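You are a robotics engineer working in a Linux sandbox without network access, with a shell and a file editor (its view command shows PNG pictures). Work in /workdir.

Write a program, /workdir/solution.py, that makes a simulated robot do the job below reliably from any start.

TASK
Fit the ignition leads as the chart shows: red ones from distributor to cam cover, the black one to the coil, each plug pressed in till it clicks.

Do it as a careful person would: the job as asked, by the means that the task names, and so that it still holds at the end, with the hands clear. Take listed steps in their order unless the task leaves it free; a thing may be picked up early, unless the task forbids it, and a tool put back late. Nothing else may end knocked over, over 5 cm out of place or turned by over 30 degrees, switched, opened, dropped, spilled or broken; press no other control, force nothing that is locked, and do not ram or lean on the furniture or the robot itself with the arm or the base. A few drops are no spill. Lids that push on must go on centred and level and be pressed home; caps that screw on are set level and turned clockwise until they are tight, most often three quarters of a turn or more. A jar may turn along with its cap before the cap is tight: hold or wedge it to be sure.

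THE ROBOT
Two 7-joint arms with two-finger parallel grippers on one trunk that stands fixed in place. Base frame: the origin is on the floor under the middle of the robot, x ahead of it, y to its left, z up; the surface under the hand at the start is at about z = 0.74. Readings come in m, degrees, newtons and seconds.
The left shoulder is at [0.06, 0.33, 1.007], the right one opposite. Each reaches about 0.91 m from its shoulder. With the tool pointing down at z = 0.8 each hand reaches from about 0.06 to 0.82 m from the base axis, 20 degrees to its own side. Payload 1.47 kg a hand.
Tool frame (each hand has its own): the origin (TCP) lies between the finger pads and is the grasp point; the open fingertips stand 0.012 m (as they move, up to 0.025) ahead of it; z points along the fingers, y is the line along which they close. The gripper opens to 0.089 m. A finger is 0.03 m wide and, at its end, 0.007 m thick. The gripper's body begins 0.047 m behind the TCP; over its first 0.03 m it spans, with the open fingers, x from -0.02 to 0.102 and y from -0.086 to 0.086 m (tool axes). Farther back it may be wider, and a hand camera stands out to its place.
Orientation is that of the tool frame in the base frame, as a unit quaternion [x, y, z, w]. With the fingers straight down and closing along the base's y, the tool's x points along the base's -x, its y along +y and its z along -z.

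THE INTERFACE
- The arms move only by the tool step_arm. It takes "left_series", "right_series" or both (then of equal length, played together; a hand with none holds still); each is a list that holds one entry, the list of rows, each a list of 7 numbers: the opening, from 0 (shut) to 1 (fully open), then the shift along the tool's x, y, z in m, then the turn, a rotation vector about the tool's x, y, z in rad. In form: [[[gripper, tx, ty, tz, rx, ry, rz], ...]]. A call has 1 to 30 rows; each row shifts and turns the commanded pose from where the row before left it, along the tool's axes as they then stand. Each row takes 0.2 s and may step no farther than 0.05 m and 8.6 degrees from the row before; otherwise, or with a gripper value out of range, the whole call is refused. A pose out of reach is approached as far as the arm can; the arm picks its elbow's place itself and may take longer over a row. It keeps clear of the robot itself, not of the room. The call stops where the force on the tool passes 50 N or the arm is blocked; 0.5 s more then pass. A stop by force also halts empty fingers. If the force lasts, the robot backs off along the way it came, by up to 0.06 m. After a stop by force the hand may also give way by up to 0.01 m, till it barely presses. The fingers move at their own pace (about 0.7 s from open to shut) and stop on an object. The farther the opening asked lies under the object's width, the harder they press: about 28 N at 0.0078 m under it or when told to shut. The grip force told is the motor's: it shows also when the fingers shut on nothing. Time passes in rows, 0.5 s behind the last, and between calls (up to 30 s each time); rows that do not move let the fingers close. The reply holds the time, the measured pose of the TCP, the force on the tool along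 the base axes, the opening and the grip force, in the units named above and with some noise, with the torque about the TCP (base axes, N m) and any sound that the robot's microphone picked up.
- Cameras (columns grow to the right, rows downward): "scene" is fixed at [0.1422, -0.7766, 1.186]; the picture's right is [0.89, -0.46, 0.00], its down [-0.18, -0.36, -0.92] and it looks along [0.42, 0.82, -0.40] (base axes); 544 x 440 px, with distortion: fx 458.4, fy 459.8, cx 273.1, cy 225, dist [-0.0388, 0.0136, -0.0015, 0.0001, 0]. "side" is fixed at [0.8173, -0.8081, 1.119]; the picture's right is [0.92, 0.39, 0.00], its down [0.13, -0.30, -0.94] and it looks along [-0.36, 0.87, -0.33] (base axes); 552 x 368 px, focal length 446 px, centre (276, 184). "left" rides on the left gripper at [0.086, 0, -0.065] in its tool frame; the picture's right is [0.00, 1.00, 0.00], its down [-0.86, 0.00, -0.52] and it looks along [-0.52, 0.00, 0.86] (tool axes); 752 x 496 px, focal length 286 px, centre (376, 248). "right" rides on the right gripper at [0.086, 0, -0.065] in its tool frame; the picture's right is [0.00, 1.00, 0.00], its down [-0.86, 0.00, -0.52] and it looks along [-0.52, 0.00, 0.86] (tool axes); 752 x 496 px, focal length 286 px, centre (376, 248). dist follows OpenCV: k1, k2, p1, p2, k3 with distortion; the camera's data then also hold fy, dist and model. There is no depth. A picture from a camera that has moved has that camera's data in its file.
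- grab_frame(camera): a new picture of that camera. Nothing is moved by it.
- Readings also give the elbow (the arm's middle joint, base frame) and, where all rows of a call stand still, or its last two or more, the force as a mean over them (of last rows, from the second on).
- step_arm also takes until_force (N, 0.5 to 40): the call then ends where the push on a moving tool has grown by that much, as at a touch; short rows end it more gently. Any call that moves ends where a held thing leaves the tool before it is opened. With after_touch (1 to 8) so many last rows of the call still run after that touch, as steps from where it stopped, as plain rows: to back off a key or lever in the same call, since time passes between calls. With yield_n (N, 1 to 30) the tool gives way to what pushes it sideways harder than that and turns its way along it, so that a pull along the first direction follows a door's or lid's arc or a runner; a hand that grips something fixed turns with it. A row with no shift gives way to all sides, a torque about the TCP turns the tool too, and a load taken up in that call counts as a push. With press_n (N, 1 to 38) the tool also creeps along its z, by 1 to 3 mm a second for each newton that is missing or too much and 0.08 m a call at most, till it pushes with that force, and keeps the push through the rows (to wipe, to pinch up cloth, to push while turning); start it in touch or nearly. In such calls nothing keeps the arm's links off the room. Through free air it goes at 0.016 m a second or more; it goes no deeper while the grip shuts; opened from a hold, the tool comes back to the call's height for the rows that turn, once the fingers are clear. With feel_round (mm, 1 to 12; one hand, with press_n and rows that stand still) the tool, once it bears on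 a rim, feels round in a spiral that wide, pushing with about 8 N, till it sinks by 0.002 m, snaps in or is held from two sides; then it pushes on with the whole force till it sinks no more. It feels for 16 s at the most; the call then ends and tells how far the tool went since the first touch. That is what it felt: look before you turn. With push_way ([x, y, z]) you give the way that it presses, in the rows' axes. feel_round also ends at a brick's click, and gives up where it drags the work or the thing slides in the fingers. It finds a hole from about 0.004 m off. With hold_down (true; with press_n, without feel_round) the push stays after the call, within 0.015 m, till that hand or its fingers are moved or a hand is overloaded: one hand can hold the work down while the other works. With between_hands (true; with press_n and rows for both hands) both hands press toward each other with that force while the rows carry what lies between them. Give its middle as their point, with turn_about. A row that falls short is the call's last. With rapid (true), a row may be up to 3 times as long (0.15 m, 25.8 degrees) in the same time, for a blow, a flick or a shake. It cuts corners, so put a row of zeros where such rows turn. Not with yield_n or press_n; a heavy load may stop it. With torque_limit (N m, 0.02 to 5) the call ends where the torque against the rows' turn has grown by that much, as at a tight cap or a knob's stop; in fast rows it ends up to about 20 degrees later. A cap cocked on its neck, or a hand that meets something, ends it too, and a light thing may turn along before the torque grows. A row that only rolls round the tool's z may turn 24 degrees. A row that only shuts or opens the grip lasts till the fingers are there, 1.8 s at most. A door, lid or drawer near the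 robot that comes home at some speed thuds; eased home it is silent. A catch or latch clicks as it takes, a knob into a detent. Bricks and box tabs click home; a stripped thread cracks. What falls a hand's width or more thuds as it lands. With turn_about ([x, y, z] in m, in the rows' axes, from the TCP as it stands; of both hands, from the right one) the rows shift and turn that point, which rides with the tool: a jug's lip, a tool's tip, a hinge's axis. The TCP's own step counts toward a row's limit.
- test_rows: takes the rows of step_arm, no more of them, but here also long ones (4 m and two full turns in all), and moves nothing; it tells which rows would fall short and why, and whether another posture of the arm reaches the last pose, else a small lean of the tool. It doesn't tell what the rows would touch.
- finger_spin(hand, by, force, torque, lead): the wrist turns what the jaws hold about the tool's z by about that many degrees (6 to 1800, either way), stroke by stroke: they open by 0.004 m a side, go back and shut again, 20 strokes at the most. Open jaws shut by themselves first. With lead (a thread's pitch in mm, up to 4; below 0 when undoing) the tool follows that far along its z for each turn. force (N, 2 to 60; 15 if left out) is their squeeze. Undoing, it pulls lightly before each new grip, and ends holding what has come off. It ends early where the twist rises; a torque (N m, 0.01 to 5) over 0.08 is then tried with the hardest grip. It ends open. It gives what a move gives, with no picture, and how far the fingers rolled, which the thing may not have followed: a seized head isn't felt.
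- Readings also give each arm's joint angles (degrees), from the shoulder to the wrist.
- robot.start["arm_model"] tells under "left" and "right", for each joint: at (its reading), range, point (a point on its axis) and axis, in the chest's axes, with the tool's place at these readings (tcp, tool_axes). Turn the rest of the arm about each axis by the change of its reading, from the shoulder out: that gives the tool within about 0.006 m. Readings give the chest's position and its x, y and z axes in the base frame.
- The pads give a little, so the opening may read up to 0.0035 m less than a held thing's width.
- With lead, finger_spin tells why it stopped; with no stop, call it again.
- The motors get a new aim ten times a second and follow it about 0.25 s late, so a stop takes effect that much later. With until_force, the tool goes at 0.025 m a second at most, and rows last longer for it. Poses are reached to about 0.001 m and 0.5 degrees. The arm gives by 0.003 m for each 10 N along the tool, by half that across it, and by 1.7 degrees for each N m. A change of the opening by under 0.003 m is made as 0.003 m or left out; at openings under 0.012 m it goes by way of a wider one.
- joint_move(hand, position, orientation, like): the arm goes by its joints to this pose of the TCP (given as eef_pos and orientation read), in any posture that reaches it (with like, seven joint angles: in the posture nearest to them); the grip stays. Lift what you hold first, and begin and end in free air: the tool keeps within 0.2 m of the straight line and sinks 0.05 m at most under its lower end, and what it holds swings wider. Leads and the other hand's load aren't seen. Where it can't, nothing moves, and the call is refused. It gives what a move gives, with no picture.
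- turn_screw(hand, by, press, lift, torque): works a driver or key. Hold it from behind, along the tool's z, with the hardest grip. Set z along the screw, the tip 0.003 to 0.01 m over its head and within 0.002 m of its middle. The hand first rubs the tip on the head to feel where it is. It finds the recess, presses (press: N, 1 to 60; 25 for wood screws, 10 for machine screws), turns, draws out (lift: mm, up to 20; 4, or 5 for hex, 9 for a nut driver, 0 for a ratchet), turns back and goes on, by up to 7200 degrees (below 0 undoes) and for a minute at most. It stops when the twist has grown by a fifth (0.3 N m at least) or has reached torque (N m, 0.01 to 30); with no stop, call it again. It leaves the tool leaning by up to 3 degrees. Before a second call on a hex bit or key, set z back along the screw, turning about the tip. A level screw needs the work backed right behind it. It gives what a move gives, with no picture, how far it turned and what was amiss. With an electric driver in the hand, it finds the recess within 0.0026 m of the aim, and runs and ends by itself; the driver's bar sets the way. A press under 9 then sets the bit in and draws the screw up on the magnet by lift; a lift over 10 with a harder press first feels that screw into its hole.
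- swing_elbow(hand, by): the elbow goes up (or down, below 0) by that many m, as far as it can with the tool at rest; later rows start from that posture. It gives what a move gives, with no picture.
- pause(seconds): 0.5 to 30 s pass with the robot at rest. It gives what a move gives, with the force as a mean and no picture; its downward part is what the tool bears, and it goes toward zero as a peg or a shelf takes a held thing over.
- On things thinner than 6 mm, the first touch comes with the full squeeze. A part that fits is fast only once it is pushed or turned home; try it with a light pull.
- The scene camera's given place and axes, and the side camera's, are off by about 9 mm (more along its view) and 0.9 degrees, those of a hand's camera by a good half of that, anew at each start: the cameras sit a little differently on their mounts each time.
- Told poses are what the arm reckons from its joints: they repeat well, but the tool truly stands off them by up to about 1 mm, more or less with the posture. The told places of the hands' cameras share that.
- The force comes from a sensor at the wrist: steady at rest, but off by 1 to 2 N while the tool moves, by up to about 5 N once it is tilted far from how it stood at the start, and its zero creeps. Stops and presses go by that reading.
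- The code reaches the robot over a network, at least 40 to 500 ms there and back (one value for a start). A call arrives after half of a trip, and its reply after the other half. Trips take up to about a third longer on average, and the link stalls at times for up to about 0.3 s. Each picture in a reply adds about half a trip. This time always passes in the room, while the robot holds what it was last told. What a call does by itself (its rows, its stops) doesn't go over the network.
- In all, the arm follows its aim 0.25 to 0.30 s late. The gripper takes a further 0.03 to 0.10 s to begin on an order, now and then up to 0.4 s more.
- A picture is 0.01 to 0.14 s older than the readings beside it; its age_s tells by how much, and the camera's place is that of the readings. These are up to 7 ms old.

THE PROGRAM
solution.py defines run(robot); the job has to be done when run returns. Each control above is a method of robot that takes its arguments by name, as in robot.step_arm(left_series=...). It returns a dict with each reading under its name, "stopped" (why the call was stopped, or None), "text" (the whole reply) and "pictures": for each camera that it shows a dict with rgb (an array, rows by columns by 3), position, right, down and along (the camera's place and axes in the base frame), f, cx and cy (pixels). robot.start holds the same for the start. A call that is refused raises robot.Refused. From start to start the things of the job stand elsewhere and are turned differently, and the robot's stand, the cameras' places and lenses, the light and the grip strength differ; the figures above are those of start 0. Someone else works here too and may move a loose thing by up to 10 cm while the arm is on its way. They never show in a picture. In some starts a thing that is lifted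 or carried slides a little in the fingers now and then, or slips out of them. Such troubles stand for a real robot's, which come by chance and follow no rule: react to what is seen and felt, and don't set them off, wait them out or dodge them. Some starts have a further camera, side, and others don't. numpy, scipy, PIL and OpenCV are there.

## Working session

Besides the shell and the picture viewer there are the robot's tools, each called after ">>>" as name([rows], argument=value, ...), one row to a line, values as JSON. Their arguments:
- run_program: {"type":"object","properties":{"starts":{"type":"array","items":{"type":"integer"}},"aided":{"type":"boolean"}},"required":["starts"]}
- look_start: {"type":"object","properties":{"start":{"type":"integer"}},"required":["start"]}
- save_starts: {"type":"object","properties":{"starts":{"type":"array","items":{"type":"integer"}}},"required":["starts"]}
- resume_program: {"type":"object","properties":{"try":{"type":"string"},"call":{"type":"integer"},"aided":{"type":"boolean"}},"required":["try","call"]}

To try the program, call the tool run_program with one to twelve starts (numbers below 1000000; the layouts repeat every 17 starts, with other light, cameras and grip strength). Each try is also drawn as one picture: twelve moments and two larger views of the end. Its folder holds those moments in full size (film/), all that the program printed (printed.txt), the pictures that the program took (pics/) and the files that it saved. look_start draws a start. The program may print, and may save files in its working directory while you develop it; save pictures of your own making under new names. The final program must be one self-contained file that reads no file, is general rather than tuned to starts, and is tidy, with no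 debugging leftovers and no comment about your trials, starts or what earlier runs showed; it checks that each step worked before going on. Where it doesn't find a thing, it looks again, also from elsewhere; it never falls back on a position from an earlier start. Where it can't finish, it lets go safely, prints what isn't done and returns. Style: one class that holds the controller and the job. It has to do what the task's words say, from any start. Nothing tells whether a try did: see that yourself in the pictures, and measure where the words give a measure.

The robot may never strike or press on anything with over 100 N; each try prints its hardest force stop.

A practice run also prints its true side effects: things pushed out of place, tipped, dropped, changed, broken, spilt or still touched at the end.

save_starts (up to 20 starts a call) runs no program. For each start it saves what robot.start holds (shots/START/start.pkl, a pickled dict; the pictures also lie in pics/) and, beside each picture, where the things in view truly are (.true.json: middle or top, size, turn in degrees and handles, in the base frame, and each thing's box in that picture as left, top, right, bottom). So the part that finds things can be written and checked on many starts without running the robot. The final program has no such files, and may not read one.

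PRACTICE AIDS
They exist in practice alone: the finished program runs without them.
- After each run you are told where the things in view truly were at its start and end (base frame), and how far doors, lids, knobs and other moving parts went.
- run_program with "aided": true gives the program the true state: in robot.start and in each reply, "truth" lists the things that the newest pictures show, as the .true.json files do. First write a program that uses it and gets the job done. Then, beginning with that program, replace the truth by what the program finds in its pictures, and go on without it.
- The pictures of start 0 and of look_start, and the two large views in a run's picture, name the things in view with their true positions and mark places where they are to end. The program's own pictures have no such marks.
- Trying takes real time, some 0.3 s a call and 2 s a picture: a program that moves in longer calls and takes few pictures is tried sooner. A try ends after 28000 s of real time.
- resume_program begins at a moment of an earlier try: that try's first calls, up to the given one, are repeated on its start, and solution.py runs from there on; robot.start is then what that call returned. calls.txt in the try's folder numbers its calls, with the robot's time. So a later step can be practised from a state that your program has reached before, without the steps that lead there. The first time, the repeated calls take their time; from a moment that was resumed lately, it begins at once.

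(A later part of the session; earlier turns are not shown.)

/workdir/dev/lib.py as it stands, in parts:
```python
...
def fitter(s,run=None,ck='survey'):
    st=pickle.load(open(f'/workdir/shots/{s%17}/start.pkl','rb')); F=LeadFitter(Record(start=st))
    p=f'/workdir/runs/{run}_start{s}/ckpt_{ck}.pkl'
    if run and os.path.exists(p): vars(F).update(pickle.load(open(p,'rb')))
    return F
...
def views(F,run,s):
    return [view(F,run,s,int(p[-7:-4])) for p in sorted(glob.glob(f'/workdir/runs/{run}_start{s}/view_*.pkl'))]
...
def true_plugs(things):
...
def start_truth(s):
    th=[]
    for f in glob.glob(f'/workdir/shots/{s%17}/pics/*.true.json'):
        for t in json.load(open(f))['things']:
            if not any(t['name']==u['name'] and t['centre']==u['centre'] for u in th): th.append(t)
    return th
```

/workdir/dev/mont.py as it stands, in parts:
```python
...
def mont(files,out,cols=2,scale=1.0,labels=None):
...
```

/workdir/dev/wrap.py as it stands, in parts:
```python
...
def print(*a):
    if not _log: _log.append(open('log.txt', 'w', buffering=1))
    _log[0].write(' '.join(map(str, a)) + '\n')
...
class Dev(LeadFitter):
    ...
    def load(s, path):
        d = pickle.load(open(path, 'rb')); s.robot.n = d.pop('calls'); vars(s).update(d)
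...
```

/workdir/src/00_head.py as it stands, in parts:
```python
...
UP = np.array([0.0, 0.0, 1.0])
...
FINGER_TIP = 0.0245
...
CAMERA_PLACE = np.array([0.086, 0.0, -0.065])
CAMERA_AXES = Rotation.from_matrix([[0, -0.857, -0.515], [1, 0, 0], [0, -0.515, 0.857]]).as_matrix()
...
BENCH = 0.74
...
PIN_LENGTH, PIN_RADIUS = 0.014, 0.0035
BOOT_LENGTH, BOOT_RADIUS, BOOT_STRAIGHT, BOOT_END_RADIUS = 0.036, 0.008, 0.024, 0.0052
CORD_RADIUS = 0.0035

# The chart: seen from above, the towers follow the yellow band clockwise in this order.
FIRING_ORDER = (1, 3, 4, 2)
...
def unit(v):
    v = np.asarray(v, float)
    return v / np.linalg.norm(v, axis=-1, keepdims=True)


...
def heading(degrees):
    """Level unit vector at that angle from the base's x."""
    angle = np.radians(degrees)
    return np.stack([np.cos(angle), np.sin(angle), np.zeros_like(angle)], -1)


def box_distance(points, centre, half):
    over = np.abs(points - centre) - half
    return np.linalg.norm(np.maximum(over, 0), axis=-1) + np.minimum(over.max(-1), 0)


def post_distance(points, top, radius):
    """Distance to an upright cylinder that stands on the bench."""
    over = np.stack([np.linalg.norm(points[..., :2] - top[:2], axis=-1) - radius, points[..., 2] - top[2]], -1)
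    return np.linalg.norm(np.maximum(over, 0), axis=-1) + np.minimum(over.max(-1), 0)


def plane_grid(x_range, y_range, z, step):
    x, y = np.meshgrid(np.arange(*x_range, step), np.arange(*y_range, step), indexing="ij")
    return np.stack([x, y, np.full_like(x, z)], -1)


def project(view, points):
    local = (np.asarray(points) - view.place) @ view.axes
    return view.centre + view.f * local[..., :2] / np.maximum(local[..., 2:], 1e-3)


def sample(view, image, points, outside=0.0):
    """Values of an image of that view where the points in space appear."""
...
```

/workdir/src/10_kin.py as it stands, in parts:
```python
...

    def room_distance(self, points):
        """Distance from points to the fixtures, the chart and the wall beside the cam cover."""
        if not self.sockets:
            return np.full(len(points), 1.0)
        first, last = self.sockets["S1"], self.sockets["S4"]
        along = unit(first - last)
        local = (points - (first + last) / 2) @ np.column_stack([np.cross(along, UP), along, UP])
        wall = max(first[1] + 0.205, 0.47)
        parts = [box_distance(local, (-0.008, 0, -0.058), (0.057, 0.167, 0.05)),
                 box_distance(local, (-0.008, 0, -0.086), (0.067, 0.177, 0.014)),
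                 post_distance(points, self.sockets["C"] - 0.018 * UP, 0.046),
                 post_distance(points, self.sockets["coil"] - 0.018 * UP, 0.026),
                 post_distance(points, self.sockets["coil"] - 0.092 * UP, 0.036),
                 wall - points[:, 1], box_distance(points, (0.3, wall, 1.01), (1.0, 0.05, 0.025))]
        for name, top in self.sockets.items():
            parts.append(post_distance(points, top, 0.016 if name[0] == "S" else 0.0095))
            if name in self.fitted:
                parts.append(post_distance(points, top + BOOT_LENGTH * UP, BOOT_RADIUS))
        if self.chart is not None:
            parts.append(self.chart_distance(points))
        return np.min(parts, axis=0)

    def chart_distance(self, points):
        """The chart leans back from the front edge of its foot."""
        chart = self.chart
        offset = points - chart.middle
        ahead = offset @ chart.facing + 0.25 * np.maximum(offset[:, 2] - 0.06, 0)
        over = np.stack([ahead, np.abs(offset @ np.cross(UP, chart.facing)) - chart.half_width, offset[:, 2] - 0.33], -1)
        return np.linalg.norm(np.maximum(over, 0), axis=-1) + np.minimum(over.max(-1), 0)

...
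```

```bash
cd /workdir; python3 - <<'E'
p='/workdir/src/10_kin.py'; s=open(p).read()
a=s.index('    def room_distance'); b=s.index('    def chart_distance')
s=s[:a]+'''    def fixtures(self):
        """The cam cover, the feet of distributor and coil as boxes (middle, half sizes), and the rest as posts."""
        cover, towers, coil = (self.sockets["S1"] + self.sockets["S4"]) / 2, self.sockets["C"], self.sockets["coil"]
        boxes = [(cover - (0.008, 0, 0.058), (0.057, 0.167, 0.05)), (cover - (0.008, 0, 0.086), (0.067, 0.177, 0.014)),
                 (towers - 0.096 * UP, (0.038, 0.065, 0.004)), (coil - 0.096 * UP, (0.03, 0.048, 0.004))]
        posts = [(towers - 0.018 * UP, 0.046), (coil - 0.018 * UP, 0.026)]
        posts += [(top, 0.016 if name[0] == "S" else 0.0095) for name, top in self.sockets.items()]
        posts += [(self.sockets[name] + BOOT_LENGTH * UP, BOOT_RADIUS) for name in self.fitted]
        return boxes, posts

    def room_distance(self, points):
        """Distance from points to the fixtures, the chart and the wall beside the cam cover."""
        if not self.sockets:
            return np.full(len(points), 1.0)
        boxes, posts = self.fixtures()
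        wall = self.sockets["S1"][1] + 0.205
        parts = [box_distance(points, *box) for box in boxes] + [post_distance(points, *post) for post in posts]
        parts += [wall - points[:, 1], box_distance(points, (0.3, wall, 1.01), (1.0, 0.05, 0.025))]
        if self.chart is not None:
            parts.append(self.chart_distance(points))
        return np.min(parts, axis=0)

'''+s[b:]
open(p,'w').write(s)
E
cat > src/40_leads.py <<'E'
    # ------------------------------------------------------------------ seeing the leads

    def bench_grid(self, z, step):
        """Points over the part of the bench on which leads can lie."""
        row = self.sockets["C"][0]
        return plane_grid((row - 0.105, row + 0.48), (-1.15, self.sockets["S1"][1] + 0.19), z, step)

    def free_sight(self, view):
        """Mask of the pixels that show neither the hand's own fingers nor a fixture."""
        free = np.ones(view.rgb.shape[:2], np.uint8)
        tool = view.told[1] @ CAMERA_AXES.T
        origin, inner = view.told[0] - tool @ CAMERA_PLACE, view.opening / 2
        tip = FINGER_TIP - 1.6 * view.opening ** 2 + 0.0015
        outlines = ([(inner - 0.0015, tip), (inner + 0.008, tip), (inner + 0.016, 0.008), (inner + 0.018, -0.016), (inner - 0.0015, -0.016)],
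                    [(inner, -0.01), (inner + 0.021, -0.01), (0.062 + 0.37 * view.opening, -0.046), (0.012, -0.046)])
        hulls = [origin + np.array([(x, side * y, z) for y, z in outline for x in (-0.016, 0.016)]) @ tool.T
                 for outline in outlines for side in (-1, 1)]
        boxes, posts = self.fixtures()
        hulls += [middle + np.array(list(itertools.product((-1, 1), repeat=3))) * half for middle, half in boxes]
        for top, radius in posts:
            ring = top + heading(np.arange(0, 360, 20)) * (radius + 0.001)
            hulls.append(np.vstack([ring, ring - UP * (top[2] - BENCH)]))
        for hull in hulls:
            if ((hull - view.place) @ view.axes[:, 2] > 0.01).any():
                pixels = np.clip(project(view, hull), -20000, 20000).round().astype(np.int32)
                cv2.fillConvexPoly(free, cv2.convexHull(pixels), 0)
        return cv2.erode(free, np.ones((3, 3), np.uint8)).astype(np.float32)

    def tints(self, view):
        """How much each pixel looks like red rubber, black rubber or brass, judged against the wood of the bench."""
        if not hasattr(view, "tints"):
            red, green, blue = cv2.GaussianBlur(view.rgb, (0, 0), 0.7).transpose(2, 0, 1) + 6
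            redness, yellowness = (red - green) / (red + green), (green - blue) / (green + blue)
            free = self.free_sight(view)
            wood = sample(view, np.dstack([redness, yellowness, free]), self.bench_grid(BENCH, 0.008)).reshape(-1, 3)
            wood = wood[(wood[:, 2] > 0.99) & (wood[:, 1] > 0.04) & (wood[:, 0] < 0.2)]
            wood_red, wood_yellow = np.median(wood[:, :2], axis=0) if len(wood) > 30 else (0.08, 0.14)
            reach = int(np.clip(0.028 * view.f / (view.place[2] - BENCH), 21, 81)) | 1
            shade = red / cv2.morphologyEx(red, cv2.MORPH_CLOSE, np.ones((reach, reach), np.uint8))
            warmth = (redness + yellowness) / (wood_red + wood_yellow)
            tints = {"red": (redness - wood_red - 0.12) / 0.2,
                     "black": np.minimum((0.85 - shade) / 0.28, np.minimum((0.95 - warmth) / 0.45, (warmth + 1.3) / 0.4)),
                     "brass": np.minimum((yellowness - wood_yellow - 0.03) / 0.12, (wood_red + 0.24 - redness) / 0.1)}
            view.tints = {name: np.clip(tint, 0, 1).astype(np.float32) for name, tint in tints.items()}
            view.free = free
        return view.tints

    def find_plugs(self, view, near=None):
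        """The plugs that lie on the bench in a view, or within 0.15 m of a place, the clearest first."""
        tints, grid = self.tints(view), self.bench_grid(BENCH + BOOT_RADIUS, 0.002)
        parts = ([(t, r) for t in (-3, -8, -13, -18, -23) for r in (-5, 0, 5)] + [(-29, -3), (-29, 3), (-34, 0), (-42, 0)],
                 [(t, r) for t in (4, 7, 10) for r in (-2, 0, 2)],
                 [(t, r) for t in (3.5, 8) for r in (-6.5, 6.5)],
                 [(t, r) for t in (-4, -12, -20) for r in (-11.5, 11.5)] + [(-40, -9), (-40, 9)])
        axes = heading(np.arange(0, 360, 6))
        offsets = [0.001 * np.einsum("pk,kad->apd", np.array(part) + (13, 0), np.stack([axes, np.cross(UP, axes)])) for part in parts]
        plugs = []
        for colour in ("red", "black"):
            tint = tints[colour] * view.free
            thick = cv2.blur(sample(view, tint, grid), (5, 5)) > 0.72
            if near is not None:
                thick &= np.linalg.norm(grid - near, axis=-1) < 0.15
            middles = grid[thick]
            if not len(middles):
                continue
            boot, pin, front, flank = (sample(view, tint, middles[:, None, None] + offset).mean(-1) for offset in offsets)
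            brass, shown = (sample(view, image, middles[:, None, None] + offsets[1]).mean(-1) for image in (tints["brass"], view.free))
            scores = (boot - pin - 0.5 * front - 0.5 * flank + 0.5 * np.minimum(brass, 0.6)) * (shown > 0.9)
            scores *= (brass > 0.08) | (colour == "red")
            while scores.max() > 0.72:
                i, j = np.unravel_index(scores.argmax(), scores.shape)
                plugs.append(Record(colour=colour, shoulder=middles[i] + 0.013 * axes[j], axis=axes[j], score=scores[i, j]))
                scores[np.linalg.norm(middles - middles[i], axis=1) < 0.012] = 0
        return sorted(plugs, key=lambda plug: -plug.score)

    @staticmethod
    def plug_outline(view, rays, shoulder, axis):
        """How far each ray passes outside the boot and outside the pin (in pixels), and where along the axis it passes."""
        offset, across = view.place - shoulder, np.cross(rays, axis)
        sin = np.maximum(np.linalg.norm(across, axis=1), 0.05)
        cos = rays @ axis
        beside = np.abs(across @ offset) / sin
        along = (offset @ axis - cos * (rays @ offset)) / sin ** 2

        def cylinder(radius, start, end):
            bulge = np.abs(cos) * np.sqrt(np.maximum(radius ** 2 - beside ** 2, 0))
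            return np.maximum(beside - radius, np.maximum(start - along, along - end) * sin - bulge)

        radius = np.interp(-along, (BOOT_STRAIGHT, BOOT_LENGTH), (BOOT_RADIUS, BOOT_END_RADIUS))
        scale = view.f / abs(offset @ view.axes[:, 2])
        return cylinder(radius, -1.0, 0.0) * scale, cylinder(PIN_RADIUS, 0.0, PIN_LENGTH - 0.0005) * scale, along

    def fit_plug(self, views, plug, lying):
        """The plug with its pose fitted to its outline in the views; lying says how surely it lies flat (m)."""
        shoulder, axis = plug.shoulder, plug.axis
        for margin in (7.0, 4.0):
            data = []
            for view in views:
                tints = self.tints(view)
                middle = project(view, shoulder - 0.01 * axis).round().astype(int)
                reach = int(0.035 * view.f / np.linalg.norm(view.place - shoulder)) + 10
                rows, columns = np.nonzero(view.free[max(middle[1] - reach, 0):max(middle[1] + reach, 0),
                                                     max(middle[0] - reach, 0):max(middle[0] + reach, 0)])
                rows, columns = rows + max(middle[1] - reach, 0), columns + max(middle[0] - reach, 0)
                rays = unit(np.column_stack([(np.column_stack([columns, rows]) - view.centre) / view.f, np.ones(len(rows))])) @ view.axes.T
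                boot, pin, along = self.plug_outline(view, rays, shoulder, axis)
                keep = (np.minimum(boot, pin) < margin) & (along > 0.003 - BOOT_LENGTH)
                data.append((view, rays[keep], tints[plug.colour][rows, columns][keep], tints["brass"][rows, columns][keep]))
            tilts = np.linalg.svd(axis[None])[2][1:]

            def pose(x, shoulder=shoulder, axis=axis, tilts=tilts):
                return shoulder + x[:3] * 0.001, unit(axis + x[3:] @ tilts * 0.03)

            def residuals(x):
                at, way = pose(x)
                parts = [np.array([at[2] - BENCH - BOOT_RADIUS, way[2] * 0.03]) / lying, x * 0.03]
                for view, rays, rubber, brass in data:
                    boot, pin = (1 / (1 + np.exp(np.clip(gap / (margin / 7), -30, 30))) for gap in self.plug_outline(view, rays, at, way)[:2])
                    if (view.place - at) @ way > 0:
                        boot = boot * (1 - pin)
                    else:
                        pin = pin * (1 - boot)
                    parts += [boot - rubber, 0.4 * (pin - brass)]
                return np.concatenate(parts)

            fit = least_squares(residuals, np.zeros(5), diff_step=None, max_nfev=25)
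            shoulder, axis = pose(fit.x)
        count = sum(len(rays) for _, rays, _, _ in data)
        return Record(colour=plug.colour, shoulder=shoulder, axis=axis, score=plug.score,
                      misfit=2 * fit.cost / count if count > 150 else 1.0)

E
cat > dev/t7.py <<'E'
exec(open('dev/lib.py').read())
ims=[]
for s in [0,2,3,5,6,8,9,10,13,14,16]:
    F=fitter(s,'010'); P=true_plugs(start_truth(s)); V=views(F,'010',s)
    if s==13:
        F.sockets=pickle.load(open('dev/rows.pkl','rb'))[13]
    for v in [v for v in V if v.tag=='lane'][::2]:
        t=time.time(); G=F.find_plugs(v); t1=time.time()-t; o=[]
        for g in G:
            f=F.fit_plug([v],g,0.0002)
            p=min(P,key=lambda p:np.linalg.norm(p.centre-f.shoulder+0.011*f.axis)); e=f.shoulder-0.011*f.axis-p.centre
            o.append(f'{g.colour[0]}{g.score:.2f}:'+(f'({e@f.axis*1000:.1f},{np.cross(f.axis,e)[2]*1000:.1f},m{f.misfit:.2f})' if np.linalg.norm(e)<.01 else f'FALSE{f.shoulder}'))
        miss=[(p.colour,p.centre) for p in P if 20<project(v,p.centre)[0]<730 and 15<project(v,p.centre)[1]<310 and not any(np.linalg.norm(g.shoulder-p.centre)<.02 for g in G)]
        print(s,v.hand[0],' '.join(o),'MISS' if miss else '',miss or '',round(t1,2),round(time.time()-t,2))
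        if s in(2,10,6): ims.append((np.dstack([v.tints['black'],v.tints['brass'],v.tints['red']])*200*(0.4+0.6*v.free[...,None])+50*(1-v.free[...,None])).astype(np.uint8))
mont(ims,'v/m1.png',2,1)
E
python3 dev/t7.py
```

```text
0 r r1.30:(1.1,-1.2,m0.01) r1.30:(1.1,-1.4,m0.01) r1.30:(0.7,-1.6,m0.01) b1.30:(-0.6,-1.9,m0.01) r1.30:(0.4,-1.7,m0.01) b1.01:(-2.7,4.0,m0.14) r0.76:FALSE[ 0.6338 -0.103   0.748 ] r0.73:FALSE[ 0.6308 -0.2514  0.748 ]   0.16 0.39
0 l r1.30:(-1.4,0.1,m0.02) r1.30:(-0.6,-0.6,m0.01) r1.30:(-0.7,-0.9,m0.01) b1.08:(-2.4,1.3,m0.06) r0.79:FALSE[0.527  0.3876 0.748 ] MISS [('red', array([ 0.572, -0.18 ,  0.748])), ('red', array([0.5  , 0.339, 0.748]))] 0.19 0.35
2 r r1.30:(0.8,0.0,m0.01) r1.30:(2.3,1.1,m0.01) r1.30:(0.7,0.5,m0.01) r1.30:(3.3,2.2,m0.01) b1.26:(-0.7,2.1,m0.02) b0.77:(-4.2,6.4,m0.22) r0.74:FALSE[ 0.6633 -0.1333  0.748 ]   0.18 0.36
2 l r1.30:(0.1,0.3,m0.01) r1.29:(0.4,0.3,m0.01) r1.21:(1.9,-2.5,m0.02) r1.20:(4.4,0.3,m0.01) r1.09:(-0.4,-0.8,m0.17) r1.00:(3.9,-0.4,m0.02) r0.86:FALSE[0.7218 0.1543 0.748 ] r0.75:(-1.2,3.1,m0.21) MISS [('red', array([ 0.663, -0.157,  0.748]))] 0.22 0.45
3 r r1.30:(0.2,0.4,m0.01) r1.30:(0.1,0.5,m0.01) r1.30:(0.0,0.7,m0.01) b1.30:(-0.9,0.4,m0.01) r1.07:(2.4,-2.2,m0.20) MISS [('black', array([0.679, 0.16 , 0.748]))] 0.18 0.3
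3 l r1.30:(-0.6,-0.1,m0.01) r1.29:(0.9,0.1,m0.02) b1.26:(-0.4,1.1,m0.01) r1.25:(0.0,-0.2,m0.01) b1.23:(-3.2,-0.2,m0.01) r1.13:FALSE[0.6393 0.2663 0.748 ] MISS [('red', array([0.63 , 0.254, 0.759])), ('red', array([ 0.501, -0.191,  0.748]))] 0.23 0.36
5 r r1.30:(1.3,-0.7,m0.01) r1.30:(0.4,0.3,m0.01) r1.30:(-0.2,-0.5,m0.01) r1.30:(1.4,-1.0,m0.01) b1.30:(-1.1,-1.3,m0.02) b1.26:(-2.2,3.9,m0.02) r0.74:FALSE[ 0.6618 -0.0239  0.748 ]   0.2 0.39
5 l r1.30:(-0.8,-0.9,m0.01) r1.30:(0.2,-1.5,m0.01) r1.30:(0.6,-1.2,m0.01) b1.28:(-3.0,-0.6,m0.02) r1.10:(1.3,-3.2,m0.22) r0.76:FALSE[0.6953 0.2036 0.748 ] r0.74:FALSE[0.629  0.2356 0.748 ]   0.29 0.51
6 r r1.30:(-0.1,-0.3,m0.01) r1.30:(-0.1,-0.3,m0.01) r1.30:(-0.1,-0.4,m0.01) b1.29:(-1.8,-0.2,m0.03) b1.28:(-1.8,0.7,m0.02) b0.82:(-1.8,-0.2,m0.03)   0.23 0.37
6 l r1.30:(0.4,-0.9,m0.01) r1.30:(-0.6,0.1,m0.01) r1.30:(0.1,-0.5,m0.01) b1.28:(-2.5,0.7,m0.01) r1.16:(0.4,-0.7,m0.10) r1.16:(-0.6,-1.3,m0.02) b0.84:(-2.5,0.7,m0.01) r0.75:FALSE[0.5631 0.0233 0.748 ]   0.28 0.51
8 r r1.30:(1.4,-0.1,m0.01) r1.30:(1.8,0.8,m0.01) r1.30:(1.8,0.6,m0.01) r1.30:(1.8,-0.1,m0.01) b1.28:(1.1,1.2,m0.05) b1.23:(-2.3,-2.3,m0.05) r0.72:FALSE[ 0.464  -0.1764  0.748 ]   0.15 0.35
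8 l r1.30:(0.4,0.9,m0.01) r1.30:(-0.6,0.6,m0.01) r1.30:(0.4,-0.2,m0.01) b1.29:(-2.2,1.2,m0.03) r1.01:FALSE[0.4753 0.3099 0.748 ] r0.88:(-0.1,7.0,m0.28) r0.74:FALSE[0.4917 0.2685 0.748 ] r0.73:FALSE[0.4456 0.2635 0.748 ] r0.72:FALSE[0.6013 0.2298 0.748 ]   0.18 0.48
9 r b1.30:(0.6,0.3,m0.04) r1.30:(1.5,1.8,m0.01) r1.30:(1.5,-0.2,m0.01) r1.29:(1.8,1.4,m0.01) b1.26:(-2.5,-2.4,m0.02) r0.74:FALSE[ 0.5267 -0.3034  0.748 ] r0.73:FALSE[ 0.6158 -0.1142  0.748 ]   0.13 0.32
9 l r1.30:(0.6,0.8,m0.01) b1.30:(-1.2,0.8,m0.06) r1.30:(0.7,0.7,m0.01) r1.29:(0.7,1.0,m0.01) r1.22:(-0.2,1.1,m0.01) r1.17:(-0.0,0.8,m0.01) r1.14:(-0.1,0.6,m0.01) r0.77:(0.7,0.7,m0.01) r0.72:(0.7,1.0,m0.01)   0.16 0.36
10 r r1.30:(0.5,-0.4,m0.01) r1.30:(1.0,0.5,m0.01) r1.30:(0.8,0.5,m0.01) b1.30:(-0.9,0.3,m0.03) r1.30:(1.1,-0.1,m0.02) b1.29:(-1.4,0.2,m0.05)   0.15 0.27
10 l r1.30:(0.3,-0.5,m0.01) r1.30:(0.9,-0.1,m0.01) b1.30:(-1.5,0.1,m0.04) r1.30:(0.4,-0.3,m0.01) r1.30:(0.6,0.0,m0.01) r0.74:FALSE[0.399  0.3669 0.748 ]   0.23 0.37
13 r r1.30:(1.5,-0.3,m0.01) b1.30:(0.3,1.6,m0.04) r1.30:(2.5,-0.2,m0.01) r1.30:(1.2,1.0,m0.01) r1.11:(2.8,-0.9,m0.21) r0.72:FALSE[0.471  0.0907 0.748 ]   0.17 0.36
13 l r1.30:(-0.3,-0.5,m0.01) r1.30:(0.7,1.7,m0.01) b1.30:(-0.2,-0.3,m0.02) r1.30:(0.5,-0.1,m0.01) r1.28:(-0.8,0.4,m0.01) b1.27:(-0.8,3.2,m0.06) r0.96:(1.1,4.4,m0.24) b0.87:(-0.2,-0.3,m0.02) r0.74:FALSE[0.4708 0.4113 0.748 ]   0.24 0.48
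14 r r1.30:(1.0,0.4,m0.01) r1.30:(0.6,0.2,m0.01) r1.30:(0.4,-0.3,m0.01) r1.30:(1.7,0.9,m0.01) b1.22:(-1.7,1.0,m0.02) b1.10:(-0.8,-1.7,m0.02) r0.77:FALSE[ 0.5942 -0.0338  0.748 ] b0.73:(-1.7,1.0,m0.02)   0.16 0.37
14 l r1.30:(0.8,1.8,m0.01) r1.30:(0.8,1.7,m0.01) r1.30:(1.7,1.8,m0.01) b1.25:(-1.0,1.2,m0.02) r0.74:(0.8,1.7,m0.01)   0.17 0.27
16 r r1.30:(0.2,-0.3,m0.01) r1.30:(1.7,-0.3,m0.01) r1.30:(0.3,-0.3,m0.01) b1.29:(-1.4,-0.3,m0.05) b1.27:(-3.0,-0.2,m0.03) MISS [('red', array([ 0.546, -0.351,  0.748]))] 0.15 0.26
16 l r1.30:(0.2,0.3,m0.01) r1.30:(-0.7,0.3,m0.01) b1.30:(-1.0,1.8,m0.03) r1.28:(-0.1,0.2,m0.01) r1.13:(0.8,-4.6,m0.14)   0.21 0.33
```

View /workdir/v/m1.png

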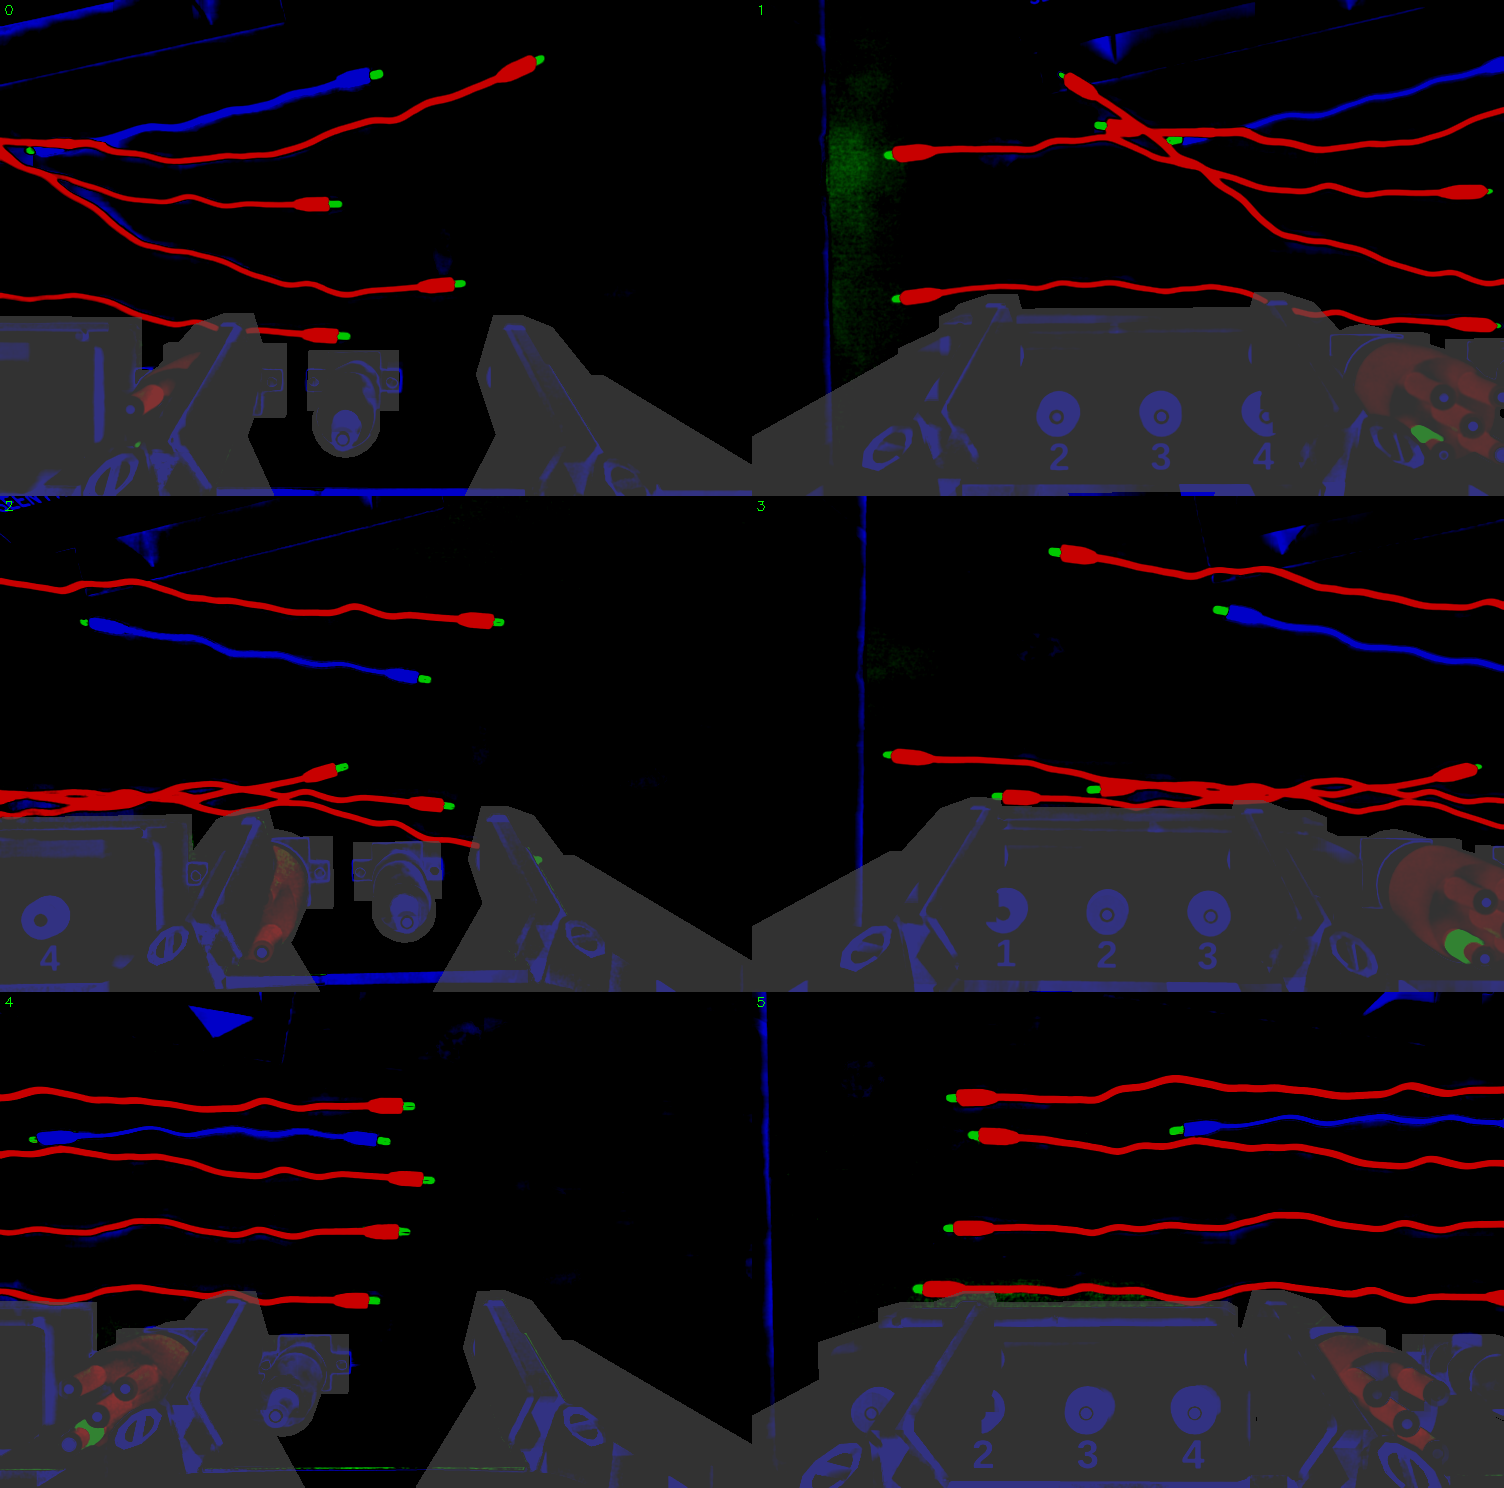

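```bash
cd /workdir; python3 - <<'E'
p='/workdir/src/40_leads.py'; s=open(p).read()
s=s.replace('''            scores = (boot - pin - 0.5 * front - 0.5 * flank + 0.5 * np.minimum(brass, 0.6)) * (shown > 0.9)
            scores *= (brass > 0.08) | (colour == "red")
            while scores.max() > 0.72:''','''            scores = (boot - pin - 0.5 * front - 0.5 * flank + 0.5 * np.minimum(brass, 0.6)) * (shown > 0.9) * (brass > 0.15)
            while scores.max() > 0.88:''')
s=s.replace("axis=1) < 0.012] = 0","axis=1) < 0.014] = 0")
s=s.replace('''(wood_red + 0.24 - redness) / 0.1)}''','''(wood_red + 0.24 - redness) / 0.1),
                     "card": np.minimum((0.85 - warmth) / 0.35, (shade - 0.55) / 0.2)}''')
s=s.replace("red rubber, black rubber or brass, judged","red rubber, black rubber, brass or white card, judged")
s=s.replace("fit = least_squares(residuals, np.zeros(5), diff_step=None, max_nfev=25)","fit = least_squares(residuals, np.zeros(5), max_nfev=25)")
s+='''    def find_chart(self, views):
        """Place the chart by the straight front edge of its foot, where the wood ends and the card begins."""
        row, best = self.sockets["C"][0], (0.3, None)
        for angle in np.arange(-30, 31, 1.5):
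            back, along = heading(angle), heading(angle + 90)
            grid = plane_grid((0.14, 0.5), (-0.5, 0.5), 0.0, 0.004)
            grid = grid[..., :1] * back + grid[..., 1:2] * along + (row, 0, BENCH + 0.002)
            card = sum(sample(view, self.tints(view)["card"] * view.free, grid) for view in views)
            shown = sum(sample(view, view.free, grid) for view in views)
            card = cv2.blur(np.where(shown > 0.9, card / np.maximum(shown, 0.9), np.float32(0.0)), (1, 4))
            edge = cv2.blur(np.minimum(card[4:] - card[:-4], card[4:] - 0.3), (int(CHART_FOOT / 0.004), 1))
            i, j = np.unravel_index(edge.argmax(), edge.shape)
            if edge[i, j] > best[0]:
                best = edge[i, j], Record(middle=grid[i + 2, j], facing=-back, score=edge[i, j])
        if best[1] is not None:
            self.chart = best[1]

'''
open(p,'w').write(s)
p='/workdir/src/00_head.py'; s=open(p).read()
s=s.replace("CORD_RADIUS = 0.0035\n","CORD_RADIUS = 0.0035\nCHART_FOOT, CHART_WIDTH, CHART_HEIGHT = 0.336, 0.42, 0.33\n")
open(p,'w').write(s)
E
cat > dev/t8.py <<'E'
exec(open('dev/lib.py').read())
ims=[]
for s in [0,2,3,5,6,8,9,10,13,14,16]:
    F=fitter(s,'010'); V=views(F,'010',s)
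    W=[v for v in V if v.tag=='lane'][::2]; t=time.time(); F.find_chart(W); c=F.chart
    T=[t for v in V for t in v.truth if 'chart' in t['name']]
    if T: T=T[0]; f=heading(T['yaw']-90); d=c.middle-T['centre']; o=(T.get('size'),T.get('tilt'),round(d@f,3),round(np.cross(f,d)[2],3),round(np.degrees(np.cross(f,c.facing)[2]),1))
    else: o=''
    print(s,c.middle-(F.sockets['C'][0],0,0),round(c.score,2),o,round(time.time()-t,1))
    g=plane_grid((F.sockets['C'][0]+.1,F.sockets['C'][0]+.48),(-.45,.5),.742,.002)
    im=np.zeros(g.shape,np.float32)
    for v in W: a=sample(v,v.rgb,g); im=np.where(a.sum(-1,keepdims=True)>0,a,im)
    im=np.ascontiguousarray(im[...,::-1].astype(np.uint8))
    e=[c.middle+np.cross(UP,c.facing)*k*CHART_FOOT/2 for k in(-1,1)]; e=[tuple(((p-g[0,0])[1::-1]/.002).astype(int).tolist()) for p in e]
    cv2.line(im,*e,(0,255,0),1); ims.append(im)
mont(ims,'v/m1.png',3,1)
E
python3 dev/t8.py
```

```text
0 [ 0.3665 -0.046   0.742 ] 0.68 ([0.42, 0.16, 0.327], 0, np.float64(0.08), np.float64(-0.044), np.float64(-0.5)) 0.1
2 [0.3619 0.0483 0.742 ] 0.7 ([0.42, 0.16, 0.327], 0, np.float64(0.077), np.float64(0.041), np.float64(0.0)) 0.1
3 [ 0.3013 -0.0044  0.742 ] 0.7 ([0.42, 0.16, 0.327], 0, np.float64(0.078), np.float64(-0.042), np.float64(-0.5)) 0.1
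5 [0.3074 0.1369 0.742 ] 0.7 ([0.42, 0.16, 0.327], 0, np.float64(0.077), np.float64(-0.043), np.float64(-0.0)) 0.1
6 [ 0.3781 -0.1355  0.742 ] 0.7 ([0.42, 0.16, 0.327], 0, np.float64(0.079), np.float64(0.037), np.float64(0.5)) 0.1
8 [ 0.3699 -0.1033  0.742 ] 0.65 ([0.42, 0.16, 0.327], 0, np.float64(0.078), np.float64(0.044), np.float64(1.0)) 0.1
9 [ 0.3638 -0.0166  0.742 ] 0.7 ([0.42, 0.16, 0.327], 0, np.float64(0.075), np.float64(0.04), np.float64(-0.5)) 0.1
10 [0.3718 0.0464 0.742 ] 0.66 ([0.42, 0.16, 0.327], 0, np.float64(0.075), np.float64(0.043), np.float64(1.0)) 0.1
13 [0.292 0.156 0.742] 0.7 ([0.42, 0.16, 0.327], 0, np.float64(0.077), np.float64(0.038), np.float64(-0.0)) 0.1
14 [0.3404 0.0245 0.742 ] 0.68 ([0.42, 0.16, 0.327], 0, np.float64(0.076), np.float64(0.039), np.float64(0.0)) 0.1
16 [0.3539 0.0106 0.742 ] 0.7 ([0.42, 0.16, 0.327], 0, np.float64(0.078), np.float64(0.038), np.float64(0.0)) 0.1
```

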